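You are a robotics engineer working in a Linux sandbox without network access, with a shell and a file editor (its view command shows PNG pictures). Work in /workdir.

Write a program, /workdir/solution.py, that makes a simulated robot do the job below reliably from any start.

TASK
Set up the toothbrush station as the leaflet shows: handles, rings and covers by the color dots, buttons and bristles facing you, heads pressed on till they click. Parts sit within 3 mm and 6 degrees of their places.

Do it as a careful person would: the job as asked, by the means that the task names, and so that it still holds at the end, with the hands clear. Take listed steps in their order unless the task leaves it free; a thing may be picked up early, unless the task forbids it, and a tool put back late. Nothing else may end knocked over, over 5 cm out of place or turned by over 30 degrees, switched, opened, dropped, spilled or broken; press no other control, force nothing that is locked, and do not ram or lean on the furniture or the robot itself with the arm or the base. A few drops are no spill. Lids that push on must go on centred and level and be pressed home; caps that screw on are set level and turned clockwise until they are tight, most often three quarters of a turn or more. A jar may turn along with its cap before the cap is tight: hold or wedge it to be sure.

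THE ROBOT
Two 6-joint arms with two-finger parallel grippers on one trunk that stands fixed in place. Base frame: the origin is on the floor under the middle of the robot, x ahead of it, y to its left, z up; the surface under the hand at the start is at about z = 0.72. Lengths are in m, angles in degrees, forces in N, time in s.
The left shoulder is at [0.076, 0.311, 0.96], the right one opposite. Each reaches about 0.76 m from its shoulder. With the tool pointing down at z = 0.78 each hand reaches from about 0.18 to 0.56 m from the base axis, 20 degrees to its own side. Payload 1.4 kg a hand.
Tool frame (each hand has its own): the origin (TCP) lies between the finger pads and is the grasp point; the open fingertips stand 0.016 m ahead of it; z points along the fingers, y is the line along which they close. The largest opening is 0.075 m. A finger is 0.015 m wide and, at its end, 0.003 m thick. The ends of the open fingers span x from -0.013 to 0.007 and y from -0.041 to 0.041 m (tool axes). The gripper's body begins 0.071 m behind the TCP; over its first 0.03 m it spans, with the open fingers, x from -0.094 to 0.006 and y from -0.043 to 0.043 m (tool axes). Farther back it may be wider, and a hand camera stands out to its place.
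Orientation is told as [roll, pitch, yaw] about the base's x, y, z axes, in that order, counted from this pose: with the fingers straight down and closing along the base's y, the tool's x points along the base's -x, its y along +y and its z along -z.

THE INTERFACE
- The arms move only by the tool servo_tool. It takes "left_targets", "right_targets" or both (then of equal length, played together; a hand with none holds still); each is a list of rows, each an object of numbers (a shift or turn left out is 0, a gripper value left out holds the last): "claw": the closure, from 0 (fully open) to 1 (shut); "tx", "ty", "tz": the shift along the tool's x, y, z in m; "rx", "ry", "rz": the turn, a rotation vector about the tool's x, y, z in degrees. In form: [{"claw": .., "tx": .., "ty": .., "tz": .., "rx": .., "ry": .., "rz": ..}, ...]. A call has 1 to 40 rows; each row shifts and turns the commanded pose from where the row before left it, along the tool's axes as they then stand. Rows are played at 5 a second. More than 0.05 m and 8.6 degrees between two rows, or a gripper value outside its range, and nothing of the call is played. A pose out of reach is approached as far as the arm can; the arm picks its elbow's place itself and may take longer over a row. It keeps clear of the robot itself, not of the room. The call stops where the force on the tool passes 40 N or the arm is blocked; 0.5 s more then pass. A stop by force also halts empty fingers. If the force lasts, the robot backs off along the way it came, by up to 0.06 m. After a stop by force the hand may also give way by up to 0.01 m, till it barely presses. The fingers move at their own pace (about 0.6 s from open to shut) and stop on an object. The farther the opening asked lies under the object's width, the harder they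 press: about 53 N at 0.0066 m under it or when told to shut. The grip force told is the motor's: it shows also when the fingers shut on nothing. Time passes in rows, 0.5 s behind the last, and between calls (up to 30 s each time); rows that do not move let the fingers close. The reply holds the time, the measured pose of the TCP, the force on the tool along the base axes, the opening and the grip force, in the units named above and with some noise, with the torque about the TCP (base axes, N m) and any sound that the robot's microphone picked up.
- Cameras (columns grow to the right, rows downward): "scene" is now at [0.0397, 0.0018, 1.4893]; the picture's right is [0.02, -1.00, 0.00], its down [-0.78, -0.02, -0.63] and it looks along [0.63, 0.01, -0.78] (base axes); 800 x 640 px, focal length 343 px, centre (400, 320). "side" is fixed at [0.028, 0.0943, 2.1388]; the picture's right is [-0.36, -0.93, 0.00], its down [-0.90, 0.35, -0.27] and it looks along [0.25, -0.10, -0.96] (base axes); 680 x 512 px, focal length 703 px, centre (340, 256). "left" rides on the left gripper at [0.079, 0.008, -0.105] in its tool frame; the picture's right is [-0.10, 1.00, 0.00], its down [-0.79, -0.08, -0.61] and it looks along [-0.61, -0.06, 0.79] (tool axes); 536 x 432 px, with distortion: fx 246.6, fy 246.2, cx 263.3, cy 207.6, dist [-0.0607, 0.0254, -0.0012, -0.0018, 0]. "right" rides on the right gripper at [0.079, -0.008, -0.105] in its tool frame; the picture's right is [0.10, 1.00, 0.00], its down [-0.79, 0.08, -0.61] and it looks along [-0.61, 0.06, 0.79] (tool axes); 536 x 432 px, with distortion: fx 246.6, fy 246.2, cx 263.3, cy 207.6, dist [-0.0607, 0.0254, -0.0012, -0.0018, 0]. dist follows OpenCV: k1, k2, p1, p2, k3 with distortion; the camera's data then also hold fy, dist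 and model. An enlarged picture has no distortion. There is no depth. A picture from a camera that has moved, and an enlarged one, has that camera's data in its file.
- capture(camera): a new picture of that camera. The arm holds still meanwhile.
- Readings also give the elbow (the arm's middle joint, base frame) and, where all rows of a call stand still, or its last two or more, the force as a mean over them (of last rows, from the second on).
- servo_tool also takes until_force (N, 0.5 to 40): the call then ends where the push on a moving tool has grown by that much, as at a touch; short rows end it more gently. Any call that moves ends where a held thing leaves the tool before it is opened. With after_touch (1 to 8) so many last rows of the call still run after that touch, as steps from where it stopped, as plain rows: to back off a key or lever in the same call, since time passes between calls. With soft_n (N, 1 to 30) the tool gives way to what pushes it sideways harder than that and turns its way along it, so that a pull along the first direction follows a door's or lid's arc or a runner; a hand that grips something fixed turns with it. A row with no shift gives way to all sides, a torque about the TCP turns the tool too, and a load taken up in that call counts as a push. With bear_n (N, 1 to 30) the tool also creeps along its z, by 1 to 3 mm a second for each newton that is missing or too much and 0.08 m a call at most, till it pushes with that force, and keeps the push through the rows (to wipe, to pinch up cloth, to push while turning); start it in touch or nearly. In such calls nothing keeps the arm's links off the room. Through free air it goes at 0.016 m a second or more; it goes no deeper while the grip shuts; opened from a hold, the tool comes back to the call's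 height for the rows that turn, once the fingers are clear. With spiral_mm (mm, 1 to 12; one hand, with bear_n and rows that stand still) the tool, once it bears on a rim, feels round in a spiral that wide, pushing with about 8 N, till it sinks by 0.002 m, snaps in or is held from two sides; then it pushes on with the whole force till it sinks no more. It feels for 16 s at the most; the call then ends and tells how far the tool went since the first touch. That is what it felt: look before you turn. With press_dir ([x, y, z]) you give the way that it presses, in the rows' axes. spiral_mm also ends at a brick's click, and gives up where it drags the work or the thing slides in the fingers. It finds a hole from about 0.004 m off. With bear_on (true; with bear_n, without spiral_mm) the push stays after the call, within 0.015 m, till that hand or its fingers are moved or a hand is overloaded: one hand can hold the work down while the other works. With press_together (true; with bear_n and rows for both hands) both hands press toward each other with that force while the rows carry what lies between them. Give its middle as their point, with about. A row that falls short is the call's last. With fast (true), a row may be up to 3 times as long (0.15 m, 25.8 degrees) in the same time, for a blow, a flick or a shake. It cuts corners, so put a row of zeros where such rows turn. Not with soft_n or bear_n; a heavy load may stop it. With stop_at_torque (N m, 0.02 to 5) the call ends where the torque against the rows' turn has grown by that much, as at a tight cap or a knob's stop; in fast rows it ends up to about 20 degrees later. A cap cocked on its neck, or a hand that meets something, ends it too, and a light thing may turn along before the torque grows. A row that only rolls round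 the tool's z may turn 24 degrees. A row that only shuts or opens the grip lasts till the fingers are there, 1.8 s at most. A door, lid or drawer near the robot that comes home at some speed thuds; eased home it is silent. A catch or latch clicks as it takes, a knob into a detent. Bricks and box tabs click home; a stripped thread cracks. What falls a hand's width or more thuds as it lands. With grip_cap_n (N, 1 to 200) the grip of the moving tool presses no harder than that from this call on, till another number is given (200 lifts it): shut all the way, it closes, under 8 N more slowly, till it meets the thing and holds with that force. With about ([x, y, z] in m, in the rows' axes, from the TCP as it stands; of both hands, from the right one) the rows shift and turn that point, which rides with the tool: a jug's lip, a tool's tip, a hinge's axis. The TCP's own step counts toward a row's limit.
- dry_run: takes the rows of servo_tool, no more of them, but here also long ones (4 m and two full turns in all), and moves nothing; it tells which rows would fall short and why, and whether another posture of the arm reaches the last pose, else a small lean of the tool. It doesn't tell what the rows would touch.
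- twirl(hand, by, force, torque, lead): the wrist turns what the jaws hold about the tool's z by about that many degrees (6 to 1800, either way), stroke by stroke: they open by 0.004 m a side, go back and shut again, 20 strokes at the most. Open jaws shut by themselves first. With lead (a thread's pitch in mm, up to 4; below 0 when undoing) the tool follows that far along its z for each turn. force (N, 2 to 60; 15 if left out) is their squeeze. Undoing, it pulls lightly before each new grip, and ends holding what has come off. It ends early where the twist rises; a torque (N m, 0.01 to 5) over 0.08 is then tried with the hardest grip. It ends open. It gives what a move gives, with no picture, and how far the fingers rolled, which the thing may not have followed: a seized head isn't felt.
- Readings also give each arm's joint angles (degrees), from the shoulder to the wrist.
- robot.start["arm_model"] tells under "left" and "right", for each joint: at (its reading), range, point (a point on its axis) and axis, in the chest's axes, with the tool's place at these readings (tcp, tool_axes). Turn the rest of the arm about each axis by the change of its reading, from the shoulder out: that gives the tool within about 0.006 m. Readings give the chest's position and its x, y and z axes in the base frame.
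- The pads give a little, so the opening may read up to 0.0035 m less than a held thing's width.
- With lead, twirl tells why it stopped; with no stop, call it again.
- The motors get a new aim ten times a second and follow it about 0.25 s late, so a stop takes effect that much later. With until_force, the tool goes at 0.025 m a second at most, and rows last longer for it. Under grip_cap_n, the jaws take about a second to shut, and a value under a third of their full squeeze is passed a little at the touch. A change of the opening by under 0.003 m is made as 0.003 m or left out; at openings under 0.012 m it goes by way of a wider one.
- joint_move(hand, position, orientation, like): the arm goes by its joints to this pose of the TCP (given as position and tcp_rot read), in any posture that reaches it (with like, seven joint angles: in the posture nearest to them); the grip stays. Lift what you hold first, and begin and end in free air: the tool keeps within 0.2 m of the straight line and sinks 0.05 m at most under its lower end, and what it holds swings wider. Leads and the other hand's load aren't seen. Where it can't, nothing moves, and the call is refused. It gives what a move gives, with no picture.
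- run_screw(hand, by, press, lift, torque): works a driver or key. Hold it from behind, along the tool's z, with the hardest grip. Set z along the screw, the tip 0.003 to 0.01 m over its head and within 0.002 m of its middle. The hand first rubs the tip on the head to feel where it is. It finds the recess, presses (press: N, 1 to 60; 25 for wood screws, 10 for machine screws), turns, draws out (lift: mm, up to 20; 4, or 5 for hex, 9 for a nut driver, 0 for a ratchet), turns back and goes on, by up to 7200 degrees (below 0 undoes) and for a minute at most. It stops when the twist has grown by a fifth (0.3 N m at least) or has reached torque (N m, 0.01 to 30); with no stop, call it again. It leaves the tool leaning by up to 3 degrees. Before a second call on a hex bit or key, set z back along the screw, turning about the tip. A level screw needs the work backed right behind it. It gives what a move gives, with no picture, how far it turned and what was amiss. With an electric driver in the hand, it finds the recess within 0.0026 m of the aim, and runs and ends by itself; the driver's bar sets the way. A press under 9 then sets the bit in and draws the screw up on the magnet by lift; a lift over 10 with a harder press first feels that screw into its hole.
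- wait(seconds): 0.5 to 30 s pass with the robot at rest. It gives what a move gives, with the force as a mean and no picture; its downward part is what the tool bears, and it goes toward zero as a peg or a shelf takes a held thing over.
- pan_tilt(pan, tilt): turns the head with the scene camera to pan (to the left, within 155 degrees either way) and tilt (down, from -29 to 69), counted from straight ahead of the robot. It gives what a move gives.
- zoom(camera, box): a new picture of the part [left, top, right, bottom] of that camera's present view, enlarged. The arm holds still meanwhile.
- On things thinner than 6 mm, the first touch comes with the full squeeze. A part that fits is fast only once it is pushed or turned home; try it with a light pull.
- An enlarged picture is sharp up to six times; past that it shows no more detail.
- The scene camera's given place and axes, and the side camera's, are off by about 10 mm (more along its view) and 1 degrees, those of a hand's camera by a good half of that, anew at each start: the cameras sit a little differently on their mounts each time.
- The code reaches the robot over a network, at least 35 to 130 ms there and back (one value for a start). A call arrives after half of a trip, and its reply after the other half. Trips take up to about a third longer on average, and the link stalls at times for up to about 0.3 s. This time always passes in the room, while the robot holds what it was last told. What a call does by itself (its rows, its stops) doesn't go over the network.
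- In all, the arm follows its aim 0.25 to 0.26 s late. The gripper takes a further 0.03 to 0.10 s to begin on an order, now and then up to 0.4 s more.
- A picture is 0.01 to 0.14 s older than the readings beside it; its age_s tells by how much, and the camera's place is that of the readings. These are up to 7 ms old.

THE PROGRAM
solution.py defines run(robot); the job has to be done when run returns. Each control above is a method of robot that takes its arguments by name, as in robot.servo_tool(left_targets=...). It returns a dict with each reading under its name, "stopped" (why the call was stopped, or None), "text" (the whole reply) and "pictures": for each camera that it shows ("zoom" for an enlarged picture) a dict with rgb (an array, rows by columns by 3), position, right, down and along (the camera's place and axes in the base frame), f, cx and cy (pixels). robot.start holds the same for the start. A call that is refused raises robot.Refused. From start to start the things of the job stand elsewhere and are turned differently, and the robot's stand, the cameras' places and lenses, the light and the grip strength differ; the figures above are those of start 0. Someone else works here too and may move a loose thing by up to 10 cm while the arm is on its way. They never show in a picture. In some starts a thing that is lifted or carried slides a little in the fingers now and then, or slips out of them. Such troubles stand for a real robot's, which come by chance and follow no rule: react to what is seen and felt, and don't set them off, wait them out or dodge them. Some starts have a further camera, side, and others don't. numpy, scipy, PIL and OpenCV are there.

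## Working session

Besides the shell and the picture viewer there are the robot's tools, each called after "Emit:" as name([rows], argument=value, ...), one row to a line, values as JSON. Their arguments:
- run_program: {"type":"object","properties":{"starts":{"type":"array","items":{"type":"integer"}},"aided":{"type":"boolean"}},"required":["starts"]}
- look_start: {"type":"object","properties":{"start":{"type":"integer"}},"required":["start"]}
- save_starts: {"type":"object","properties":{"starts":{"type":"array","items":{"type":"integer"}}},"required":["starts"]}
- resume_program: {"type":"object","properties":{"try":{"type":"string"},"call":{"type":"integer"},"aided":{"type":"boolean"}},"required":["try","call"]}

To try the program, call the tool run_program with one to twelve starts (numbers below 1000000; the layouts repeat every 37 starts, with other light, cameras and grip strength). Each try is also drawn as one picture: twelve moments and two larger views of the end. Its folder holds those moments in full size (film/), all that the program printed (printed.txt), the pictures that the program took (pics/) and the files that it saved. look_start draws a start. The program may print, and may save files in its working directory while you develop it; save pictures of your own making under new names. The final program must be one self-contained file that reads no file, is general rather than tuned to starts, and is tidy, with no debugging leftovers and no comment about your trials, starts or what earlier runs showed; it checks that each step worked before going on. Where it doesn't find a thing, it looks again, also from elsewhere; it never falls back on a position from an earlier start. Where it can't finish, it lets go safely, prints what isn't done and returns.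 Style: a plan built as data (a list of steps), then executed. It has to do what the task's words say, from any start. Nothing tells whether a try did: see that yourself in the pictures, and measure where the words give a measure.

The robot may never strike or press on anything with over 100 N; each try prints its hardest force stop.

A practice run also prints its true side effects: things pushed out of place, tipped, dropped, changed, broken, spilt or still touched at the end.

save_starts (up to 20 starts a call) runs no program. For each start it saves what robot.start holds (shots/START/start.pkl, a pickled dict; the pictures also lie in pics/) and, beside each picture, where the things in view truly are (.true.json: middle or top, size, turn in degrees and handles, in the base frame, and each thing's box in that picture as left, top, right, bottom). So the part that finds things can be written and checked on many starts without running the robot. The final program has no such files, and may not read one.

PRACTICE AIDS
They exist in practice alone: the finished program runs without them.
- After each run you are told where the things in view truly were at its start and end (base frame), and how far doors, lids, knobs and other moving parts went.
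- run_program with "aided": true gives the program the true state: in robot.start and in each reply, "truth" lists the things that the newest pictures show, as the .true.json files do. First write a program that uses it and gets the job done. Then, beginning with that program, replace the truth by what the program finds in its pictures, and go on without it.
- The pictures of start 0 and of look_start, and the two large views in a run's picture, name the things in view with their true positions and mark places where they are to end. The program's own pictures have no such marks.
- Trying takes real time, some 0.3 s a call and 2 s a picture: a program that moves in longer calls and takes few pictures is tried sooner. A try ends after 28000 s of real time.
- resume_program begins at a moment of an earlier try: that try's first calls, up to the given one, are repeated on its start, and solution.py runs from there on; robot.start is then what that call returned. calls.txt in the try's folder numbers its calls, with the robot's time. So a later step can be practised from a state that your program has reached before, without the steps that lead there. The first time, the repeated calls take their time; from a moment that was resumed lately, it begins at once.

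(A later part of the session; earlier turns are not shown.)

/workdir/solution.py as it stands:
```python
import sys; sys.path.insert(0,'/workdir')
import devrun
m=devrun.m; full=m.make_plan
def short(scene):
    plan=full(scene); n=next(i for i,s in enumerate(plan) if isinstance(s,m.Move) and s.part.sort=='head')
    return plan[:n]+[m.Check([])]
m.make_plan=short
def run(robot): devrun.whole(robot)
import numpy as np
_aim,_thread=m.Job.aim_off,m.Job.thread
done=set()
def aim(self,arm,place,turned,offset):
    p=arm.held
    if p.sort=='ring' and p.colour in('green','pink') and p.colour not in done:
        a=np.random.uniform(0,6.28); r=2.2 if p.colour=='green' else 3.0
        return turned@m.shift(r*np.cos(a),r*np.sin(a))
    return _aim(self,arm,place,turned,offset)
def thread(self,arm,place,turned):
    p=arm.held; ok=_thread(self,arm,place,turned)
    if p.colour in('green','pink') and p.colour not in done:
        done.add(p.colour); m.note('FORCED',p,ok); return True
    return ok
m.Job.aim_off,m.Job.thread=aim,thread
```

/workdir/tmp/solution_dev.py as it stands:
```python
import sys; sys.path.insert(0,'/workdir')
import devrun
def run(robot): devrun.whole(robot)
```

```bash
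cd /workdir && cat src/80_job.py src/90_plan.py
```

```text
# ---------------------------------------------------------------- actions

# Poses of the left hand as x, y, z, heading and pitch; the right hand's are mirrored.
STATION_VIEWS = ((-60, 90, 190, -25, 10), (-50, 20, 135, 5, 30), (-20, 130, 150, -55, 20))
SEARCH_VIEWS = ((-40, 300, 190, 10, 10), (110, 330, 200, 0, 25), (60, 460, 190, 45, 15), (90, 170, 240, -50, 20))
PARKED = (256, 480, 1010, 15, 15)
ASTRAY, MOST_ASKEW = 1.4, 4.2
SHUT = 4.0
SNAP_TRAVEL = 7.0
AIM_OFFSETS = (0, 0, 1.5, -1.5, 3, -3, 4.5, -4.5)       # along the line of sight, in units of a part's play
LAST_RESORT_DROP = 25.0
PRESSES = (3, 7, 10, 13, 16, 19, 22, 26, 30, 34)


def viewpoint(arm, x, y, z, heading, pitch):
    return shift(x, y * arm.side, z) @ aimed(heading * arm.side, pitch)


def within(*tolerances):
    """Weights for settling: the three shifts and the three turns may be off by so much."""
    return np.diag(1 / np.array(tolerances, float))


class Job:
    """The things that the arms can do to the parts.  Each raises Trouble if it doesn't work out."""

    def __init__(self, robot):
        self.scene = Scene(robot)
        self.random = np.random.default_rng(0)
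        self.misses = 0

    # Moving.

    def travel(self, arm, tool, solids=None):
        """Go to a pose by a way that keeps clear of everything."""
        goal = arm.joints_for(tool)
        if joint_margin(goal) < 1:
            raise Trouble(f"the {arm.name} arm doesn't reach there")
        solids = solids or self.scene.obstacles(arm, [arm.held])
        gaps = partial(arm.gaps, solids=solids + self.scene.other(arm).solids(), load=arm.load())
        for wanted, rounds in ((28, 4), (18, 4), (10, 8), (5, 12)):
            path = find_route(arm, goal, gaps, wanted, rounds, self.random)
            if path is not None:
                note("travel", arm, wanted, gaps(path).min())
                arm.follow(paced(path, gaps(path)), free=True)
                arm.relax(stopped=False)
                if abs(goal - arm.joints).max() > ASTRAY:
                    note("astray", goal - arm.joints)
                    arm.follow(np.linspace(arm.joints, goal, 5)[1:])
                return
        raise Trouble(f"the {arm.name} arm finds no clear way")

    @staticmethod
    def glide(arm, tool, speed=7.0):
        """Go to a pose in a straight line."""
        path = tool_line(arm, arm.tool.world(), tool)
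        if joint_margin(path[1:]).min() < 0:
            raise Trouble(f"the {arm.name} arm can't go straight there")
        path[0] = arm.joints
        arm.follow(paced(path, np.full(len(path), FAR), speed))

    def withdraw(self, arm):
        """Take the hand out from among things, if that is where it is."""
        way_back, arm.way_back = arm.way_back, None
        if way_back is not None:
            self.glide(arm, way_back)

    def park(self, arm, solids=None):
        tool = self.scene.base @ viewpoint(arm, *PARKED)
        if norm((tool - arm.tool.world())[:3, 3]) > 40:
            self.travel(arm, tool, solids)

    def park_both(self):
        for arm in self.scene.arms:
            self.park(arm)

    # Finding.

    def prepare(self):
        """Find the station and the parts, and learn where the hands and their cameras truly are."""
        scene = self.scene
        unknown = [box((0, 900), (-700, 700), (0, 860)), box((490, 900), (-400, 400), (0, 1020))]
        for arm in scene.arms:
            arm.relax()
            self.park(arm, [solid.moved(scene.base) for solid in unknown] + arm.trunk())
        if not scene.find_station():
            raise Trouble("the station doesn't show")
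        scene.overview()
        if len(scene.seen()) < len(scene.parts):
            scene.overview(TABLE_HALVES)
        scene.stands = [Frame(shift(*part.local[:2, 3], MAT_Z), solids=[part.kind.stand])
                        for part in scene.seen() if part.kind.stand]
        note("parts", scene)
        for arm in scene.arms:
            found = 0
            for view in STATION_VIEWS:
                self.travel(arm, viewpoint(arm, *view))
                if not found:
                    scene.calibrate_camera(arm)
                found += scene.calibrate_arm(arm)
            self.park(arm)
            if not found:
                raise Trouble(f"the {arm.name} camera doesn't show the station")

    def search(self, part):
        """Look for a part from the head, then with the hands' cameras from nearer by."""
        scene = self.scene
        self.park_both()
        for regions in (MAT_HALVES, TABLE_HALVES):
            scene.overview(regions)
            if part.state != "unseen":
                return
        for arm in scene.arms:
            for view in SEARCH_VIEWS:
                with suppress(Trouble):
                    self.travel(arm, viewpoint(arm, *view))
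                    scene.survey([scene.picture(arm.name)], forget=False)
                if part.state != "unseen":
                    return
            self.park(arm)
        raise Trouble(f"{part} doesn't show anywhere")

    def examine(self, part):
        """Look at a part from near by, to see better how it lies."""
        arm, tool = choose_viewpoint(self.scene, part, self.random)
        self.park(self.scene.other(arm))
        self.travel(arm, tool)
        self.scene.reconsider(arm, part, keep=True)

    # Taking.

    def approach(self, part, grasp):
        """Bring the open hand in front of a part, and make sure of the part and of the room around it."""
        scene, arm = self.scene, grasp.arm
        before = grasp.hold @ shift(z=-standoff(part, grasp.hold) - FIRST_LOOK)
        self.park(scene.other(arm))
        arm.grip(grasp.opening)
        expected = part.world()
        self.travel(arm, expected @ before)
        scene.overview([MAT_HALVES[int(expected[1, 3] < 0)]], forget=False)
        part.doubt((4, 4, 1 + part.touched + part.kind.peg / 2), 0.3)
        share = scene.look(arm, part.chain(), part.points(), 8, least=WELL_SHOWN)
        if not share:
            scene.get_bearings(arm, part)
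            share = scene.look(arm, part.chain(), part.points(), 8)
        if share < WELL_SHOWN:
            scene.reconsider(arm, part, keep=share > 0.5)
        if part.state == "unseen":
            raise Trouble(f"{part} isn't where it was")
        if part.state == "loose" and part.sort != "head" and part.home.takes(part):
            part.settle_in()
            raise Trouble(f"{part} turns out to be in place already")
        if not part.kind.period or part.kind.period == 180:
            spin = heading_of(inverse(part.world()) @ expected)
            part.spin(spin - wrap(spin, part.kind.period) if part.kind.period else spin)
        moved = to_twist(inverse(expected @ grasp.hold) @ part.world() @ grasp.hold)
        if norm(moved[:3]) > 12 or norm(moved[3:]) > 15:
            raise Trouble(f"{part} has moved")
        joints = arm.joints_for(np.array(taking(part.world() @ grasp.hold, standoff(part, grasp.hold))))
        room = arm.gaps(joints, scene.obstacles(arm, part.chain())).min()
        if room < (TIGHT / 2 if grasp.cost < 50 else 2 * TIGHTEST):
            raise Trouble(f"there is no room to take {part} this way")
        arm.settle(np.eye(4), part.world() @ before, within(2.5, 2, 6, 3, 3, 3), 2)

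    def grab(self, part, grasp):
        """Close the hand on a part."""
        scene, arm = self.scene, grasp.arm
        part.missed.append(part.world() @ grasp.hold)
        self.approach(part, grasp)
        arm.way_back = arm.tool.world()
        self.glide(arm, part.world() @ grasp.hold)
        part.doubt((1, 1, 0.2), 0.2)
        hidden = arm.sight(arm.tool.world()[None], scene.obstacles(arm, part.chain()))[0] < 2
        if not scene.look(arm, [part], part.points(), 4) and not hidden:
            part.lose()
            raise Trouble(f"{part} isn't between the fingers")
        arm.settle(np.eye(4), part.world() @ grasp.hold, within(1.6, 1, 0.3 * part.kind.bites[0] - 0.1, 2.5, 2.5, 2.5))
        arm.grip(0, grip_cap_n=part.kind.squeeze)
        arm.rest()
        note("gripped", part, arm.opening, arm.reply[arm.name + "_finger_force"])
        part.touched, self.misses = True, 0
        if arm.opening < SHUT:
            arm.grip(grasp.opening)
            part.lose()
            raise Trouble(f"the fingers shut on nothing instead of {part}")
        if arm.opening > grasp.opening - SPARE_OPENING + 1.5:
            arm.grip(grasp.opening)
            raise Trouble(f"the fingers shut on something wider than {part}")
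        part.attach(arm.tool)
        part.state, part.missed, arm.held = "held", [], part
        centre, axis = Z * grasp.hold[2, 3], part.local[:3, 2]
        centred = shift(*apply(part.local, centre) * (1, 0, 1)) @ swing(axis, axis * (1, 0, 1))
        part.reset(centred @ pose(part.local[:3, :3]) @ shift(*-centre), 0, 0)
        self.loosen(arm, 0, (3, 0, 5))

    def pick(self, part, grasp):
        arm = grasp.arm
        self.grab(part, grasp)
        lifted = arm.way_back = shift(z=LIFT) @ arm.tool.world()
        self.withdraw(arm)
        if (lifted - arm.tool.world())[2, 3] > LIFT / 2:
            self.let_go(arm)
            raise Trouble(f"{part} doesn't come up")
        self.watch(arm, part.points(), 1.5)

    @staticmethod
    def loosen(arm, shifts, turns):
        """Doubt how the part sits in the hand: across it, along the pads' closing, and along it.

        The tube's turn shows only at its crimp, which the hand hides; so that stays as it was taken.
        """
        part, across, along = arm.held, arm.tool.world()[:3, 1], arm.held.world()[:3, 2]
        axes = pose(np.c_[unit(np.cross(across, along)), across, along])
        turn_shows = part.kind.period > 0 and part.sort != "tube"
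        part.doubt(shifts, np.multiply(turns, (1, 1, turn_shows)), axes, inverse(part.local)[:3, 3] * Z)

    def watch(self, arm, points, slip, place=None):
        """Look at the part in the hand, which may have slipped so far, and at the place it is over."""
        part, stack = arm.held, place.stack if place else ()
        part.flatten(part.local[1, :3])
        self.loosen(arm, np.multiply(slip, (1, 0.3, 1)), np.multiply(slip, (0.4, 2, 0.7)))
        for host in stack[:1]:
            host.doubt(0.1, (0.2, 0.2, 0.3))
        reach = 3 + 2 * slip
        if arm.opening < SHUT or not self.scene.look(arm, [part, *stack[:1]], points, reach, bool(place), stack[1:]):
            raise Trouble(f"{part} doesn't show in the hand")

    # Putting.

    def hover(self, arm, place, turned):
        """Carry the part in the hand to above a place."""
        part = arm.held
        lifted = shift(z=part.kind.hover)
        self.travel(arm, lifted @ place.pose() @ turned @ inverse(part.local))
        mouth = apply(place.pose(), circle(25, part.kind.gate - 10))
        self.watch(arm, np.vstack([part.points(), mouth]), 2, place if place.manner == "home" else None)
        weights = within(1.5, 1.5, 9, 2, 2, 2 if part.kind.period else 99)
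        arm.settle(part.local, lifted @ place.pose() @ turned, weights, 3)

    def line_up(self, arm, place, turned, gap=4.5):
        """Bring the part to where a turn of the shoulder alone takes it into the mouth of its place."""
        part, play = arm.held, arm.held.kind.play
        for attempt in range(6):
            gate = place.pose() @ turned @ shift(z=part.kind.gate)
            arc = arm.motions(part.local)[:3, 1]
            skew = arc[:2] / arc[2]
            goal = gate @ shift(*skew * gap, gap)
            weights = within(play, play, 3.5, 2, 2, 1.4 if part.kind.period else 99)
            weights[:2, 2] = -skew / play
            errors = weights @ to_twist(inverse(goal) @ part.world())
            if attempt == 5:
                return norm(errors) < 3
            if not attempt or norm(errors) > 12:
                self.glide(arm, goal @ inverse(part.local), 5)
                arm.relax(stopped=False)
            if not arm.settle(part.local, goal, weights) and attempt and norm(errors) < 3:
                return True
            self.watch(arm, apply(gate, corners((-22, 22), (-22, 22), (-10, 28))), 0.2, place)

    def enter(self, arm, place, turned):
        """Lower the part a little, and see whether it goes into the mouth or stops on the rim."""
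        part = arm.held
        gate = place.pose() @ turned @ shift(z=part.kind.gate)
        note("lined up", part, to_twist(inverse(gate) @ part.world()))
        for depth in (3, 5):
            arm.sink(part.local, gate[2, 3] - depth)
            self.watch(arm, apply(gate, corners((-22, 22), (-22, 22), (-10, 40))), 0.8, place)
            note("lowered", part, to_twist(inverse(gate) @ part.world()))
            sunk = gate[2, 3] - part.world()[2, 3]
            if not 1 < sunk < 2.2:
                break
        return sunk > 2.2 and self.seat(arm, place, turned)

    def thread(self, arm, place, turned):
        """Lower a ring as far as the fingertips have room, and see whether it can drop over the collar."""
        ring, shoulder = arm.held, place.pose()[2, 3]
        gate = place.pose() @ turned @ shift(z=ring.kind.gate)
        note("lined up", ring, to_twist(inverse(gate) @ ring.world()))

        def room():
            return min(finger.points()[:, 2].min() for finger in arm.fingers) - shoulder
        arm.sink(ring.local, max(gate[2, 3] - 3, ring.world()[2, 3] - room() - 0.5))
        with suppress(Trouble):
            self.watch(arm, apply(gate, corners((-22, 22), (-22, 22), (-10, 40))), 0.8, place)
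        note("lowered", ring, to_twist(inverse(gate) @ ring.world()), room())
        return gate[2, 3] - ring.world()[2, 3] > 0.5 or room() < 0.7

    @staticmethod
    def sighted(arm, gate):
        """The foot of the part in the hand, and the direction from there to the camera, in a gate's frame."""
        foot, eye = ((inverse(gate) @ frame.world())[:3, 3] for frame in (arm.held, arm.camera))
        return foot, unit(eye - foot)

    def allow_for_rim(self, arm, place, turned):
        """A part that rests on the rim but seems to be over it is misjudged along the line of sight: aim off."""
        foot, sight = self.sighted(arm, place.pose() @ turned @ shift(z=arm.held.kind.gate))
        return turned @ shift(*sight * sight[2] / (sight[2] ** 2 + 0.05) * foot[2] * (0 < foot[2] < 4))

    def aim_off(self, arm, place, turned, offset):
        """A pose for another try: nearer to the camera or farther, where it judges worst, and a little aside."""
        toward = unit(self.sighted(arm, place.pose() @ turned)[1] * (1, 1, 0))
        aside = np.cross(Z, toward) * self.random.uniform(-0.7, 0.7) * bool(offset)
        return turned @ shift(*(offset * toward + aside) * arm.held.kind.play)

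    def seat(self, arm, place, turned):
        """Take the part all the way down; False if it sticks on the way."""
        part = arm.held
        target = place.pose() @ turned @ shift(z=SNAP_TRAVEL * (part.sort == "head"))
        with suppress(Trouble):
            self.glide(arm, shift(*(target - part.world())[:3, 3]) @ arm.tool.world(), 4)
            if part.sort == "cover":
                arm.settle(part.local, target, within(1, 1, 2, 3, 3, 99), 3)
        note("seated", part, to_twist(inverse(target) @ part.world()), arm.reply[arm.name + "_contact_force"])
        if part.world()[2, 3] - target[2, 3] > 7:
            self.glide(arm, place.pose() @ turned @ shift(z=part.kind.gate + 8) @ inverse(part.local), 5)
            self.watch(arm, part.points(), 3, place)
            return False
        if part.sort == "head" and abs(heading_of(turned)) < 7 and can_press(inverse(part.local)):
            self.press(arm, arm.joints_for(target @ inverse(part.local)))
        return True

    def insert(self, arm, place, turned):
        """Set the part in the hand into its hole or onto its brush, and see how it sits."""
        part = arm.held
        self.hover(arm, place, turned)
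        arm.way_back, arm.sounds = arm.tool.world(), []
        allowed, lower = turned, self.thread if part.sort == "ring" else self.enter
        for offset in AIM_OFFSETS:
            aim = self.aim_off(arm, place, allowed, offset)
            note("aim", part, offset, to_twist(inverse(turned) @ aim), self.sighted(arm, place.pose() @ turned)[1] * 10)
            if self.line_up(arm, place, aim):
                if lower(arm, place, aim):
                    break
                allowed = self.allow_for_rim(arm, place, turned)
        else:
            raise Trouble(f"{part} doesn't go in")
        self.let_go(arm)
        self.inspect(arm, part, place)

    @staticmethod
    def press(arm, posture):
        """Push the part in the hand along its axis, harder and harder till it clicks."""
        for force in PRESSES:
            if any("snap" in sound for sound in arm.sounds):
                break
            arm.play(np.linspace(arm.commanded(), arm.pushing(posture, arm.held.local, force), 4)[1:])
            note("press", force, arm.reply[arm.name + "_contact_force"], arm.held.world()[:3, 3], arm.sounds[-1])
        arm.play(np.linspace(arm.commanded(), arm.neutral(arm.joints), 5)[1:])

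    def lay_down(self, arm, place, turned):
        """Stand or lay the part in the hand on the table."""
        part, target = arm.held, place.pose() @ turned
        with suppress(Trouble):
            self.hover(arm, place, turned)
        self.travel(arm, shift(z=14) @ target @ inverse(part.local))
        with suppress(Trouble):
            self.glide(arm, shift(z=5) @ target @ inverse(part.local), 5)
            arm.sink(part.local, target[2, 3] - 2)
        self.let_go(arm)
        part.reluctance[arm.side] += DETOUR / 3
        part.reset(shift(*(part.local - target)[:2, 3]) @ target, (3, 3, 0.5), (0.7, 0.7, 3))
        if not self.scene.look(arm, [part], part.points(), 8):
            part.lose()

    def let_go(self, arm):
        part = arm.held
        arm.rest()
        arm.grip(min(WIDEST, arm.opening + SPARE_OPENING - 3))
        arm.way_back = arm.tool.world() @ shift(z=-standoff(part, inverse(part.local)))
        part.flatten()
        part.attach(None)
        part.state, arm.held = "loose", None
        arm.rest()
        self.withdraw(arm)

    def inspect(self, arm, part, place):
        """See whether a part that was just let go sits as it should, and if so, count it as placed."""
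        kind, clicked = part.kind, any("snap" in sound for sound in arm.sounds)
        part.attach(place.host())
        seated = place.local @ turn(Z, heading_of(inverse(place.local) @ part.local))
        part.reset(seated, (1, 1, 3), (1.5, 1.5, 4 * bool(kind.period)))
        for handle in place.stack[:1]:
            handle.settle_in()      # It stands up again if it was pushed aside.
        shown = self.scene.look(arm, [part, *place.stack[:1]], part.points(), 5, True, place.stack[1:])
        note("placed", part, to_twist(inverse(place.local) @ part.local))
        if clicked if part.sort == "head" else shown and place.takes(part):
            part.settle_in()
            if part.sort == "head":
                part.attach(None)       # The handle may have turned under it, which shows only from the front.
        elif not shown:
            part.lose()
            raise Trouble(f"{part} doesn't show in its place")

    # Whole moves.

    def take(self, part, home, waiting=()):
        """Pick up a part, for its home or else for a spot aside; or first, what is in its way."""
        scene, places = self.scene, [home] if home else []
        grasp = choose_grasp(scene, part, places)
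        if grasp.cost > DETOUR:
            places += spots_for(scene, part)
            grasp = choose_grasp(scene, part, places)
        blocker = find_blocker(scene, part, places, grasp, waiting) if len(waiting) < 2 else None
        note("grasp", part, grasp, blocker)
        if blocker:
            self.take(blocker, None, (*waiting, part))
        elif np.isfinite(grasp.cost):
            self.pick(part, grasp)
        else:
            self.examine(part)
            raise Trouble(f"there is no way to take {part} as it seems to lie")

    def put(self, arm, home=None):
        """Put the part in the hand in its home, or aside if it has none or doesn't get there.

        If the hand can't reach down to the table as it holds the part, it lets go a little above it.
        """
        part, homes, spots = arm.held, [home] if home else [], spots_for(self.scene, arm.held)
        raised = [replace(spot, local=shift(z=LAST_RESORT_DROP) @ spot.local) for spot in spots]
        for places in filter(None, (spots + homes * (self.misses < 2), homes * (self.misses < 4), raised)):
            cost, place, turned = choose_put(self.scene, arm, places, home)
            note("put", part, cost, place.manner, place.pose()[:3, 3], heading_of(turned))
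            if np.isfinite(cost):
                break
        else:
            raise Trouble(f"{part} can't be put anywhere as it is held")
        if place is home and place.stack and part.kind.period:
            turned = turned @ turn(Z, -np.clip(heading_of(place.pose()) / 2, -3, 3))
        self.misses += 1
        (self.insert if place.manner == "home" else self.lay_down)(arm, place, turned)

    def advance(self, part, home):
        """One move toward having a part in its home, or aside if none is given; True if that part was moved."""
        scene = self.scene
        if not scene.holder():
            if part.state == "unseen" or scene.overview():
                self.search(part)
            self.take(part, home)
        arm = scene.holder()
        wanted = arm.held is part
        self.put(arm, home if wanted else None)
        return wanted

    def brush(self, handle):
        """A handle, and its head if that is on it."""
        return [part for part in self.scene.parts
                if part.colour == handle.colour and part.kind.period and part.state == "placed"]

    def askew(self, handle):
        """The worst heading in a brush, and the turn that makes that least."""
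        headings = [heading_of(part.world()) for part in self.brush(handle)]
        return max(map(abs, headings)), -(max(headings) + min(headings)) / 2

    def straighten(self, handle):
        """Turn a handle in its hole, with all that is on it, till the brush faces the robot."""
        grasp, home = choose_grasp(self.scene, handle, [handle.home]), handle.home.local
        note("grasp", handle, grasp, None)
        if not np.isfinite(grasp.cost):
            raise Trouble(f"there is no way to turn {handle}")
        arm, heading = grasp.arm, heading_of(handle.local) + self.askew(handle)[1]
        try:
            self.grab(handle, grasp)
            self.glide(arm, handle.world() @ turn(Z, heading - heading_of(handle.world())) @ inverse(handle.local), 3)
            arm.settle(handle.local, home @ turn(Z, heading), within(3, 3, 4, 3, 3, 1), 3)
        finally:
            if arm.held:
                self.let_go(arm)
            handle.settle_in(np.clip(heading_of(handle.local), -15, 15))

    def review(self, part):
        """See from the head whether a placed part sits as it should; if not, it is to be done again.

        A handle can't have left its hole, but it may have turned.  Returns whether all is well.
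        """
        scene, before = self.scene, part.local
        if part.sort == "handle":
            part.doubt(0.3, (0.5, 0.5, 5))
        else:
            part.doubt((1.5, 1.5, 1), (4, 4, 5 * bool(part.kind.period)), about=Z * part.kind.height / 2)
        share, _ = fit([scene.picture("scene", part.points())], [part], [part], scene.bodies(), 5)[part]
        note("review", part, share * 100, to_twist(inverse(part.home.local) @ part.local))
        if part.sort == "handle":
            part.settle_in(heading_of(part.local if share > 0.4 else before))
            for head in self.brush(part)[1:]:
                head.attach(part)
            worst, cure = self.askew(part)
            note("askew", part, worst, cure)
            return worst < MOST_ASKEW or abs(cure) < 1.5
        if share < 0.3:
            part.lose()
        elif not part.home.takes(part, 1.0):
            part.state = "loose"
        return part.state == "placed"

    def recover(self):
        """After trouble: notice if a part has left the hand, take the hands clear, and see where the station is."""
        for arm in self.scene.arms:
            with suppress(Trouble):
                if arm.held:
                    arm.rest()
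                if arm.held and arm.opening < SHUT:
                    arm.held.lose()
                    arm.held = None
                self.withdraw(arm)
        self.scene.follow_station()


# ---------------------------------------------------------------- the plan

MOVES_PER_STEP, CHECK_ROUNDS, PASSES = 6, 3, 2
MISHAPS = (Trouble, ArithmeticError, LookupError, ValueError, cv2.error)


@contextmanager
def attempt(job, subject):
    """Whatever goes wrong inside is told, and the hands are taken clear."""
    try:
        yield
    except MISHAPS as trouble:
        print(f"Working on {subject}: {trouble}.")
        note("trouble", trouble)
        job.recover()


@dataclass
class Move:
    """A step: bring a part to its home, or without one, set it aside."""

    part: Part
    home: Place = None

    def carry_out(self, job):
        part, home = self.part, self.home
        for _ in range(MOVES_PER_STEP):
            if part.state == "placed" or home and any(below.state != "placed" for below in home.stack):
                return
            with attempt(job, part):
                if job.advance(part, home) and home is None:
                    return


@dataclass
class Check:
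    """A step: with the hands clear, look the parts over and put right those that need it."""

    parts: list

    def carry_out(self, job):
        for rounds_left in reversed(range(CHECK_ROUNDS + 1)):
            clear_away(job)
            amiss = []
            with attempt(job, "the check"):
                amiss = [part for part in self.parts if part.state == "placed" and not job.review(part)]
            if not amiss or not rounds_left:
                return
            for part in amiss:
                if part.state == "placed":
                    with attempt(job, part):
                        job.straighten(part)
                Move(part, part.home).carry_out(job)


def clear_away(job):
    """Put down whatever is still held and take the hands clear."""
    for arm in job.scene.arms:
        for _ in range(3):
            with attempt(job, f"the {arm.name} hand"):
                if arm.held:
                    job.put(arm)
                job.park(arm)


def assign_homes(scene, parts):
    """Handles go by their dots, and the rest of each brush onto its handle; the others have their holes."""
    heads = sorted(parts["head"], key=lambda head: head.local[1, 3])
    for head, colour in zip(heads, sorted(scene.dots, key=scene.dots.get)):
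        head.colour = colour
    stacks = dict.fromkeys(scene.dots, ())
    for part in (part for sort in BRUSH_ORDER for part in parts[sort]):
        stack = stacks[part.colour]
        at = (0, 0) if stack else (BRUSH_ROW, scene.dots[part.colour])
        part.home, stacks[part.colour] = Place(shift(*at, part.kind.seat), stack), (*stack, part)
    for part in (part for sort in FRONT_ORDER for part in parts[sort]):
        part.home = Place(shift(FRONT_ROW, FRONT_PLACES[part.sort], part.kind.seat))


def make_plan(scene):
    """The leaflet's steps in order; ahead of them, setting aside what the brushes would hem in."""
    outer_first = sorted(scene.parts, key=lambda part: -abs(part.local[1, 3]))
    parts = {sort: [part for part in outer_first if part.sort == sort] for sort in KINDS}
    assign_homes(scene, parts)
    front = [part for sort in FRONT_ORDER for part in parts[sort]]
    for part in front:
        rate_sides(scene, part)

    def moves(some):
        """A move for each part, and a second turn for any that isn't in place when the others are."""
        return 2 * [Move(part, part.home) for part in some]

    return [*(Move(part) for part in front if would_be_hemmed_in(scene, part)),
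            *moves(parts["handle"]), Check(parts["handle"]),
            *moves(parts["ring"]),
            *moves(parts["head"]), Check(parts["handle"]),
            *moves(parts["cover"]), Check(parts["handle"] + parts["cover"]),
            *moves(front), Check(parts["handle"] + parts["cover"] + front)]


def run(robot):
    job = Job(robot)
    try:
        job.prepare()
    except Trouble as trouble:
        print(f"Nothing is done: {trouble}.")
        return
    plan = make_plan(job.scene)
    for _ in range(PASSES):
        for step in plan:
            step.carry_out(job)
        missing = [part for part in job.scene.parts if part.state != "placed"]
        if not missing:
            break
        plan = [step for step in plan[:-1] if isinstance(step, Move) and step.home] + plan[-1:]
    print(f"Not in place: {', '.join(map(str, missing))}." if missing else "The station is set up.")
```

```bash
cd /workdir && cp tmp/solution_dev.py solution.py && cat devrun.py | head -60; df -h /workdir | tail -1; du -sh runs
```

```text
"""dev: logging around main.py"""
import re,sys,os,time,pickle,traceback,resource; sys.path.insert(0,'/workdir')
import importlib.util
def _load(path):
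    spec=importlib.util.spec_from_file_location('main',path); mod=importlib.util.module_from_spec(spec); sys.modules['main']=mod; spec.loader.exec_module(mod); return mod
import main as m
from main import *
np.set_printoptions(suppress=True,linewidth=220,precision=1)
class Spy:
    def __init__(s,robot,n=0): s.robot=robot; s.start=robot.start; s.Refused=robot.Refused; s.n=n; s.t=0; s.truth={}; s.log=[]; s.pics={}
    def __getattr__(s,name):
        if name.startswith('__'): raise AttributeError(name)
        f=getattr(s.robot,name)
        def call(**kw):
            try: r=f(**kw)
            except s.Refused as e: s.n+=1; print(f'{s.n:4d} {s.t:5.0f}s REFUSED',name,str(e)[:200]); raise
            s.n+=1; s.t=r.get('time_s',s.t)
            s.last=r.pop('truth',[]) or []
            for t in s.last: s.truth[t['name']]=dict(t,n=s.n)
            if name=='zoom':
                os.makedirs('raw',exist_ok=True); cv2.imwrite(f'raw/{s.n:04d}.jpg',r['pictures']['zoom']['rgb'][...,::-1],[cv2.IMWRITE_JPEG_QUALITY,95,cv2.IMWRITE_JPEG_SAMPLING_FACTOR,cv2.IMWRITE_JPEG_SAMPLING_FACTOR_444])
            if r.get('heard') or r.get('stopped'): print(f'{s.n:4d} {s.t:5.0f}s EVENT heard:',r.get('heard'),'stopped:',r.get('stopped'),'widths',r.get('left_grip_width'),r.get('right_grip_width'))
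            odd=[k for k in r if not re.match(r'(left|right)_|time_s|chest|head pan|stopped|text|pictures|heard|truth|taken|\d\.\d\d times|(left|right) joints allow',k)]
            if odd: print(f'{s.n:4d} {s.t:5.0f}s EVENT odd:',[(k,r[k]) for k in odd])
            s.log.append((s.n,name,{k:v for k,v in kw.items() if 'targets' not in k},{k:v for k,v in r.items() if k not in('pictures','text')}))
            return r
        return call
G=dict(spy=None,job=None,out=None,data=[],looks=[])
_print=print
def print(*a): _print(*a,file=G['out'],flush=True)
def f(x):
    if isinstance(x,np.ndarray): return np.array2string(x,precision=1,floatmode='fixed').replace('  ',' ').replace('[ ','[')
    if isinstance(x,(float,np.floating)): return '%.1f'%x
    if isinstance(x,Arm): return x.name
    if isinstance(x,Part): return str(x)[4:]
    return str(x)
def nm(b,S=None):
    S=S or G['job'].scene
    return f(b) if isinstance(b,Part) else 'st' if b is S.station else 'mat' if b is S.mat else 'tool' if any(b is a.tool for a in S.arms) else '?'
ARM=('error','covariance','lag','pulse_lag','command','joints','opening','reading','way_back')
def snapshot(S):
    holders=[None]+[a.tool for a in S.arms]+S.parts
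    return pickle.loads(pickle.dumps(dict(base=S.base,head=S.head.local,leaflet=S.leaflet.local,dots=S.dots,gains=S.gains,stands=[(x.local,x.solids[0].__dict__) for x in S.stands],
        lenses={k:{**{a:b for a,b in v.items() if a!='rgb'},'shape':v['rgb'].shape} for k,v in S.lenses.items()},
        arms=[dict({k:getattr(a,k) for k in ARM},camera=a.camera.local,held=S.parts.index(a.held) if a.held else None,reply={k:v for k,v in a.reply.items() if k not in('pictures','text')}) for a in S.arms],
        parts=[(p.colour,p.state,p.touched,[h is p.parent for h in holders].index(True),p.local,p.covariance) for p in S.parts])))
class Still:
    Refused=KeyError
    def __init__(s,start): s.start=start
    def capture(s,camera): return {'pictures':{camera:s.start['pictures'][camera]}}
def restore(d,robot=None):
    job=Job(Still(pickle.load(open('/workdir/shots/0/start.pkl','rb')))); S=job.scene; S.robot=robot
    S.head.local,S.leaflet.local,S.dots,S.gains=d['head'],d['leaflet'],d['dots'],d['gains']; S.stands=[Frame(l,solids=[Solid(**x)]) for l,x in d['stands']]
    S.lenses={k:dict(v,rgb=np.zeros(v['shape'],np.uint8)) for k,v in d['lenses'].items()}
    holders=[None]+[a.tool for a in S.arms]+S.parts
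    for p,(c,st,t,par,l,cov) in zip(S.parts,d['parts']): p.colour,p.state,p.touched,p.parent,p.local,p.covariance=c,st,t,holders[par],l,cov
    for a,x in zip(S.arms,d['arms']):
        for k in ARM: setattr(a,k,x[k])
        a.camera.local,a.held,a.reply,a.robot=x['camera'],None if x['held'] is None else S.parts[x['held']],x['reply'],robot
    for a in S.arms:
/dev/vda        252G   17G   65G  21% /
16G	runs
```

Emit:
run_program(starts=[102,139,28,14,88,92], aided=true)

```text
start 102: the program ran to its end; ended at 1573 s after 1294 calls; force stops 0; side effects: none; picture: runs/032_start102/film.png
truly, at the start (base frame, m): blue toothbrush handle middle [0.45, -0.344, 0.745], turned -90.0 degrees; blue name ring middle [0.629, 0.11, 0.743], turned -90.0 degrees; blue bristle cover middle [0.651, -0.44, 0.747], turned 89.0 degrees; green toothbrush handle middle [0.451, 0.271, 0.745], turned -90.0 degrees; green name ring middle [0.629, -0.302, 0.743], turned -90.0 degrees; green bristle cover middle [0.575, 0.229, 0.747], turned 20.0 degrees; pink toothbrush handle middle [0.451, 0.206, 0.745], turned -90.0 degrees; pink name ring middle [0.629, -0.25, 0.743], turned -90.0 degrees; pink bristle cover middle [0.544, 0.351, 0.733], turned 11.0 degrees; yellow toothbrush handle middle [0.45, -0.411, 0.745], turned -90.0 degrees; yellow name ring middle [0.629, 0.162, 0.743], turned -90.0 degrees; yellow bristle cover middle [0.567, -0.365, 0.747], turned -90.0 degrees; small toothpaste tube middle [0.467, 0.097, 0.781], turned 149.0 degrees; purple floss case middle [0.577, 0.047, 0.757], turned 46.0 degrees; red sand timer middle [0.429, -0.251, 0.767], turned -116.0 degrees; teal rinse cup middle [0.6, -0.117, 0.756], turned -94.0 degrees
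truly, at the end (base frame, m): blue toothbrush handle middle [0.487, 0.023, 0.813], turned -89.0 degrees; blue name ring middle [0.487, 0.023, 0.865], turned -101.0 degrees; blue bristle cover middle [0.487, 0.024, 0.923], turned 137.0 degrees; green toothbrush handle middle [0.487, -0.039, 0.813], turned -90.0 degrees; green name ring middle [0.487, -0.039, 0.865], turned -97.0 degrees; green bristle cover middle [0.486, -0.04, 0.922], turned 3.0 degrees; pink toothbrush handle middle [0.487, -0.101, 0.813], turned -90.0 degrees; pink name ring middle [0.487, -0.101, 0.865], turned -97.0 degrees; pink bristle cover middle [0.487, -0.101, 0.922], turned -98.0 degrees; yellow toothbrush handle middle [0.487, -0.163, 0.813], turned -91.0 degrees; yellow name ring middle [0.487, -0.163, 0.865], turned -47.0 degrees; yellow bristle cover middle [0.488, -0.162, 0.923], turned -62.0 degrees; small toothpaste tube middle [0.421, 0.025, 0.789], turned 92.0 degrees; purple floss case middle [0.421, -0.039, 0.765], turned 90.0 degrees; red sand timer middle [0.421, -0.104, 0.775], turned -130.0 degrees; teal rinse cup middle [0.42, -0.163, 0.764], turned -152.0 degrees
The station is set up.

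start 139: the program ran to its end; ended at 1378 s after 1124 calls; force stops 0; side effects: none; picture: runs/032_start139/film.png
truly, at the start (base frame, m): blue toothbrush handle middle [0.45, -0.344, 0.745], turned -90.0 degrees; blue name ring middle [0.629, 0.11, 0.743], turned -90.0 degrees; blue bristle cover middle [0.651, -0.44, 0.747], turned 89.0 degrees; green toothbrush handle middle [0.451, 0.271, 0.745], turned -90.0 degrees; green name ring middle [0.629, -0.302, 0.743], turned -90.0 degrees; green bristle cover middle [0.575, 0.229, 0.747], turned 20.0 degrees; pink toothbrush handle middle [0.451, 0.206, 0.745], turned -90.0 degrees; pink name ring middle [0.629, -0.25, 0.743], turned -90.0 degrees; pink bristle cover middle [0.544, 0.351, 0.733], turned 11.0 degrees; yellow toothbrush handle middle [0.45, -0.411, 0.745], turned -90.0 degrees; yellow name ring middle [0.629, 0.162, 0.743], turned -90.0 degrees; yellow bristle cover middle [0.567, -0.365, 0.747], turned -90.0 degrees; small toothpaste tube middle [0.467, 0.097, 0.781], turned 149.0 degrees; purple floss case middle [0.577, 0.047, 0.757], turned 46.0 degrees; red sand timer middle [0.429, -0.251, 0.767], turned -116.0 degrees; teal rinse cup middle [0.6, -0.117, 0.756], turned -94.0 degrees
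truly, at the end (base frame, m): blue toothbrush handle middle [0.487, 0.023, 0.813], turned -87.0 degrees; blue name ring middle [0.487, 0.022, 0.865], turned -99.0 degrees; blue bristle cover middle [0.486, 0.024, 0.922], turned 139.0 degrees; green toothbrush handle middle [0.487, -0.039, 0.813], turned -88.0 degrees; green name ring middle [0.487, -0.039, 0.865], turned -93.0 degrees; green bristle cover middle [0.486, -0.039, 0.922], turned -7.0 degrees; pink toothbrush handle middle [0.487, -0.101, 0.813], turned -91.0 degrees; pink name ring middle [0.486, -0.102, 0.865], turned -96.0 degrees; pink bristle cover middle [0.486, -0.101, 0.923], turned -96.0 degrees; yellow toothbrush handle middle [0.487, -0.163, 0.813], turned -89.0 degrees; yellow name ring middle [0.486, -0.163, 0.865], turned -57.0 degrees; yellow bristle cover middle [0.487, -0.163, 0.923], turned -60.0 degrees; small toothpaste tube middle [0.422, 0.025, 0.789], turned 91.0 degrees; purple floss case middle [0.421, -0.04, 0.765], turned 90.0 degrees; red sand timer middle [0.421, -0.104, 0.775], turned -130.0 degrees; teal rinse cup middle [0.421, -0.163, 0.764], turned -152.0 degrees
The station is set up.

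start 28: the program ran to its end; ended at 1300 s after 1089 calls; force stops 0; side effects: none; picture: runs/032_start28/film.png
truly, at the start (base frame, m): blue toothbrush handle middle [0.45, -0.344, 0.745], turned -90.0 degrees; blue name ring middle [0.629, 0.11, 0.743], turned -90.0 degrees; blue bristle cover middle [0.651, -0.44, 0.747], turned 89.0 degrees; green toothbrush handle middle [0.451, 0.271, 0.745], turned -90.0 degrees; green name ring middle [0.629, -0.302, 0.743], turned -90.0 degrees; green bristle cover middle [0.575, 0.229, 0.747], turned 20.0 degrees; pink toothbrush handle middle [0.451, 0.206, 0.745], turned -90.0 degrees; pink name ring middle [0.629, -0.25, 0.743], turned -90.0 degrees; pink bristle cover middle [0.544, 0.351, 0.733], turned 11.0 degrees; yellow toothbrush handle middle [0.45, -0.411, 0.745], turned -90.0 degrees; yellow name ring middle [0.629, 0.162, 0.743], turned -90.0 degrees; yellow bristle cover middle [0.567, -0.365, 0.747], turned -90.0 degrees; small toothpaste tube middle [0.467, 0.097, 0.781], turned 149.0 degrees; purple floss case middle [0.577, 0.047, 0.757], turned 46.0 degrees; red sand timer middle [0.429, -0.251, 0.767], turned -116.0 degrees; teal rinse cup middle [0.6, -0.117, 0.756], turned -94.0 degrees
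truly, at the end (base frame, m): blue toothbrush handle middle [0.487, 0.023, 0.813], turned -87.0 degrees; blue name ring middle [0.487, 0.023, 0.865], turned -95.0 degrees; blue bristle cover middle [0.487, 0.024, 0.922], turned 133.0 degrees; green toothbrush handle middle [0.487, -0.039, 0.813], turned -89.0 degrees; green name ring middle [0.487, -0.039, 0.865], turned -56.0 degrees; green bristle cover middle [0.486, -0.038, 0.923], turned -10.0 degrees; pink toothbrush handle middle [0.487, -0.101, 0.813], turned -90.0 degrees; pink name ring middle [0.487, -0.101, 0.865], turned -97.0 degrees; pink bristle cover middle [0.487, -0.102, 0.923], turned -105.0 degrees; yellow toothbrush handle middle [0.487, -0.163, 0.813], turned -90.0 degrees; yellow name ring middle [0.486, -0.163, 0.865], turned -57.0 degrees; yellow bristle cover middle [0.486, -0.164, 0.923], turned -60.0 degrees; small toothpaste tube middle [0.42, 0.025, 0.789], turned 92.0 degrees; purple floss case middle [0.421, -0.04, 0.765], turned 90.0 degrees; red sand timer middle [0.421, -0.104, 0.775], turned -132.0 degrees; teal rinse cup middle [0.421, -0.163, 0.764], turned -153.0 degrees
The station is set up.

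start 14: the program ran to its end; ended at 1137 s after 940 calls; force stops 0; side effects: none; picture: runs/032_start14/film.png
truly, at the start (base frame, m): blue toothbrush handle middle [0.4, -0.144, 0.745], turned -90.0 degrees; blue name ring middle [0.579, 0.31, 0.743], turned -90.0 degrees; blue bristle cover middle [0.605, -0.248, 0.747], turned 145.0 degrees; green toothbrush handle middle [0.401, 0.471, 0.745], turned -90.0 degrees; green name ring middle [0.579, -0.102, 0.743], turned -90.0 degrees; green bristle cover middle [0.517, 0.425, 0.747], turned -90.0 degrees; pink toothbrush handle middle [0.401, 0.406, 0.745], turned -90.0 degrees; pink name ring middle [0.579, -0.05, 0.743], turned -90.0 degrees; pink bristle cover middle [0.572, 0.49, 0.747], turned -139.0 degrees; yellow toothbrush handle middle [0.4, -0.211, 0.745], turned -90.0 degrees; yellow name ring middle [0.579, 0.362, 0.743], turned -90.0 degrees; yellow bristle cover middle [0.517, -0.165, 0.747], turned -90.0 degrees; small toothpaste tube middle [0.423, 0.311, 0.781], turned 180.0 degrees; purple floss case middle [0.536, -0.014, 0.757], turned 152.0 degrees; red sand timer middle [0.603, 0.249, 0.767], turned 83.0 degrees; teal rinse cup middle [0.671, -0.124, 0.744], turned 23.0 degrees
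truly, at the end (base frame, m): blue toothbrush handle middle [0.437, 0.223, 0.813], turned -91.0 degrees; blue name ring middle [0.438, 0.223, 0.865], turned -89.0 degrees; blue bristle cover middle [0.437, 0.223, 0.923], turned -153.0 degrees; green toothbrush handle middle [0.437, 0.161, 0.813], turned -91.0 degrees; green name ring middle [0.437, 0.161, 0.865], turned -121.0 degrees; green bristle cover middle [0.437, 0.161, 0.923], turned -120.0 degrees; pink toothbrush handle middle [0.437, 0.099, 0.813], turned -89.0 degrees; pink name ring middle [0.437, 0.099, 0.865], turned -149.0 degrees; pink bristle cover middle [0.438, 0.099, 0.923], turned -168.0 degrees; yellow toothbrush handle middle [0.437, 0.037, 0.813], turned -89.0 degrees; yellow name ring middle [0.437, 0.038, 0.865], turned -117.0 degrees; yellow bristle cover middle [0.437, 0.037, 0.922], turned -44.0 degrees; small toothpaste tube middle [0.37, 0.225, 0.789], turned -90.0 degrees; purple floss case middle [0.371, 0.16, 0.765], turned 90.0 degrees; red sand timer middle [0.371, 0.096, 0.775], turned 83.0 degrees; teal rinse cup middle [0.371, 0.037, 0.764], turned 24.0 degrees
The station is set up.

start 88: the program ran to its end; ended at 1208 s after 994 calls; force stops 0; side effects: none; picture: runs/032_start88/film.png
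truly, at the start (base frame, m): blue toothbrush handle middle [0.4, -0.144, 0.745], turned -90.0 degrees; blue name ring middle [0.579, 0.31, 0.743], turned -90.0 degrees; blue bristle cover middle [0.605, -0.248, 0.747], turned 145.0 degrees; green toothbrush handle middle [0.401, 0.471, 0.745], turned -90.0 degrees; green name ring middle [0.579, -0.102, 0.743], turned -90.0 degrees; green bristle cover middle [0.517, 0.425, 0.747], turned -90.0 degrees; pink toothbrush handle middle [0.401, 0.406, 0.745], turned -90.0 degrees; pink name ring middle [0.579, -0.05, 0.743], turned -90.0 degrees; pink bristle cover middle [0.572, 0.49, 0.747], turned -139.0 degrees; yellow toothbrush handle middle [0.4, -0.211, 0.745], turned -90.0 degrees; yellow name ring middle [0.579, 0.362, 0.743], turned -90.0 degrees; yellow bristle cover middle [0.517, -0.165, 0.747], turned -90.0 degrees; small toothpaste tube middle [0.423, 0.311, 0.781], turned 180.0 degrees; purple floss case middle [0.536, -0.014, 0.757], turned 152.0 degrees; red sand timer middle [0.603, 0.249, 0.767], turned 83.0 degrees; teal rinse cup middle [0.671, -0.124, 0.744], turned 23.0 degrees
truly, at the end (base frame, m): blue toothbrush handle middle [0.437, 0.223, 0.813], turned -92.0 degrees; blue name ring middle [0.437, 0.223, 0.865], turned -92.0 degrees; blue bristle cover middle [0.437, 0.224, 0.922], turned -152.0 degrees; green toothbrush handle middle [0.437, 0.161, 0.813], turned -90.0 degrees; green name ring middle [0.437, 0.161, 0.865], turned -119.0 degrees; green bristle cover middle [0.437, 0.16, 0.923], turned -120.0 degrees; pink toothbrush handle middle [0.437, 0.099, 0.813], turned -88.0 degrees; pink name ring middle [0.437, 0.099, 0.865], turned -140.0 degrees; pink bristle cover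 middle [0.437, 0.099, 0.923], turned -167.0 degrees; yellow toothbrush handle middle [0.437, 0.037, 0.813], turned -90.0 degrees; yellow name ring middle [0.437, 0.038, 0.865], turned -135.0 degrees; yellow bristle cover middle [0.436, 0.036, 0.922], turned -44.0 degrees; small toothpaste tube middle [0.37, 0.225, 0.789], turned -90.0 degrees; purple floss case middle [0.371, 0.161, 0.765], turned 90.0 degrees; red sand timer middle [0.37, 0.096, 0.775], turned 97.0 degrees; teal rinse cup middle [0.371, 0.037, 0.764], turned 10.0 degrees
The station is set up.

start 92: the program ran to its end; ended at 1144 s after 983 calls; force stops 0; side effects: none; picture: runs/032_start92/film.png
truly, at the start (base frame, m): blue toothbrush handle middle [0.4, -0.294, 0.745], turned -90.0 degrees; blue name ring middle [0.579, 0.16, 0.743], turned -90.0 degrees; blue bristle cover middle [0.563, -0.347, 0.747], turned -137.0 degrees; green toothbrush handle middle [0.401, 0.321, 0.745], turned -90.0 degrees; green name ring middle [0.579, -0.252, 0.743], turned -90.0 degrees; green bristle cover middle [0.517, 0.275, 0.747], turned -90.0 degrees; pink toothbrush handle middle [0.401, 0.256, 0.745], turned -90.0 degrees; pink name ring middle [0.579, -0.2, 0.743], turned -90.0 degrees; pink bristle cover middle [0.564, 0.379, 0.747], turned 165.0 degrees; yellow toothbrush handle middle [0.4, -0.361, 0.745], turned -90.0 degrees; yellow name ring middle [0.579, 0.212, 0.743], turned -90.0 degrees; yellow bristle cover middle [0.501, -0.313, 0.747], turned 3.0 degrees; small toothpaste tube middle [0.416, 0.199, 0.781], turned -155.0 degrees; purple floss case middle [0.569, 0.109, 0.757], turned 51.0 degrees; red sand timer middle [0.392, -0.243, 0.767], turned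 -80.0 degrees; teal rinse cup middle [0.523, -0.053, 0.756], turned -27.0 degrees
truly, at the end (base frame, m): blue toothbrush handle middle [0.437, 0.073, 0.813], turned -90.0 degrees; blue name ring middle [0.437, 0.074, 0.865], turned -65.0 degrees; blue bristle cover middle [0.437, 0.073, 0.923], turned -62.0 degrees; green toothbrush handle middle [0.437, 0.011, 0.813], turned -89.0 degrees; green name ring middle [0.437, 0.011, 0.865], turned -52.0 degrees; green bristle cover middle [0.437, 0.01, 0.923], turned -150.0 degrees; pink toothbrush handle middle [0.437, -0.051, 0.813], turned -90.0 degrees; pink name ring middle [0.437, -0.051, 0.865], turned -61.0 degrees; pink bristle cover middle [0.438, -0.052, 0.923], turned 90.0 degrees; yellow toothbrush handle middle [0.437, -0.113, 0.813], turned -89.0 degrees; yellow name ring middle [0.437, -0.113, 0.865], turned -117.0 degrees; yellow bristle cover middle [0.437, -0.113, 0.923], turned 56.0 degrees; small toothpaste tube middle [0.371, 0.076, 0.789], turned -90.0 degrees; purple floss case middle [0.371, 0.01, 0.765], turned 91.0 degrees; red sand timer middle [0.371, -0.054, 0.775], turned -80.0 degrees; teal rinse cup middle [0.371, -0.114, 0.764], turned -100.0 degrees
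The station is set up.
```

```bash
cd /workdir && python sm.py 032
```

```text
== 032_start102
63 put green handle 21.2 upright [-75 540 -42] -30
65 astray [-0.2 0.5 0.4 -1.7 -1.7 0.7]
87 TROUBLE the green handle has moved
168 TROUBLE the right arm can't go straight there
171 put yellow handle 17.3 upright [-75 -462 -42] 15
241 put pink handle 21.4 upright [-75 540 -42] -30
262 TROUBLE the pink handle has moved
800 astray [0.0 -0.8 1.5 -0.4 -0.2 -0.3]
 HEADS yellow ? (handle -1.0; believed -1 -2); green ? (handle 0.0; believed -4 -0); pink ? (handle 0.0; believed 2 -1); blue ? (handle 1.0; believed 2
1002 astray [-0.0 -0.4 1.5 -0.9 0.3 0.1]
1157 SURVEY tube at [ 11. 167. 20.] tilt 0
 FINAL ca:180 ha:1 ha:0 ha:0 ha:-1
 cpu 105 mem 260
== 032_start139
67 put green handle 17.9 upright [-75 462 -42] -30
198 put pink handle 21.1 upright [-75 540 -42] -30
200 astray [-0.2 0.1 0.0 -0.7 -1.7 0.1]
220 TROUBLE the pink handle has moved
269 SURVEY tube gone from [ 10. 167. 20.] UNSEEN
273 SURVEY tube at [ 10. 167. 20.] tilt 1
 HEADS pink ? (handle -1.0; believed -2 -1); yellow ? (handle 1.0; believed 0 0); green ? (handle 2.0; believed 0 1); blue ? (handle 3.0; believed 2 3)
954 review green cover 95.5 [0.9 -0.2 -0.2 1.0 -4.6 -30.2]
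1114 review green cover 98.5 [1.1 -0.3 -0.1 1.1 -5.3 -30.2]
 FINAL ca:180 greencov/t6 pinkcov/t4 ha:3 ha:2 ha:-1 ha:1
 cpu 88 mem 184
== 032_start14
 HEADS yellow ? (handle 1.0; believed -0 1); pink ? (handle 1.0; believed 1 1); green ? (handle -1.0; believed 2 -0); blue ? (handle -1.0; believed 0 0
 FINAL ca:180 ha:-1 ha:-1 ha:1 ha:1
 cpu 75 mem 172
== 032_start28
106 put green handle 21.8 upright [-75 540 -42] -30
128 TROUBLE the green handle has moved
249 AGAIN pink handle after [0.3 0.1 0.8 -0.2 -0.4 3.4]
 HEADS green ? (handle 1.0; believed -1 2); blue ? (handle 3.0; believed -1 2); pink ? (handle 0.0; believed 1 -1); yellow ? (handle 0.0; believed -2 -
860 EVENT heard: None stopped: stopped in row 6 (left hand): the held thing left the tool; the commanded pose is now the measured one widths 0.0265 0.0357
861 TROUBLE the left arm stopped: stopped in row 6 (left hand): the held thing left the tool; the commanded pose is now the measured one
867 SURVEY floss at [132. 116. -9.] tilt 88
880 put tube 15.4 upright [0 462 -42] 105
904 SURVEY floss at [121. 112. -3.] tilt 0
904 TROUBLE the floss has moved
 FINAL ca:180 ha:3 ha:1 ha:0 ha:0
 cpu 95 mem 209
== 032_start88
 HEADS blue ? (handle -2.0; believed 0 -1); yellow ? (handle 0.0; believed -1 0); pink ? (handle 2.0; believed 1 2); green ? (handle 0.0; believed 3 1)
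 FINAL ca:180 ha:-2 ha:0 ha:2 ha:0
 cpu 80 mem 173
== 032_start92
 HEADS pink ? (handle 0.0; believed -1 -0); yellow ? (handle 1.0; believed -4 -0); green ? (handle 1.0; believed -1 0); blue ? (handle 0.0; believed 1 
882 AGAIN tube after [0.0 -0.1 -0.0 -1.6 0.0 175.7]
 FINAL ca:181 ha:0 ha:1 ha:0 ha:1
 cpu 77 mem 177
```

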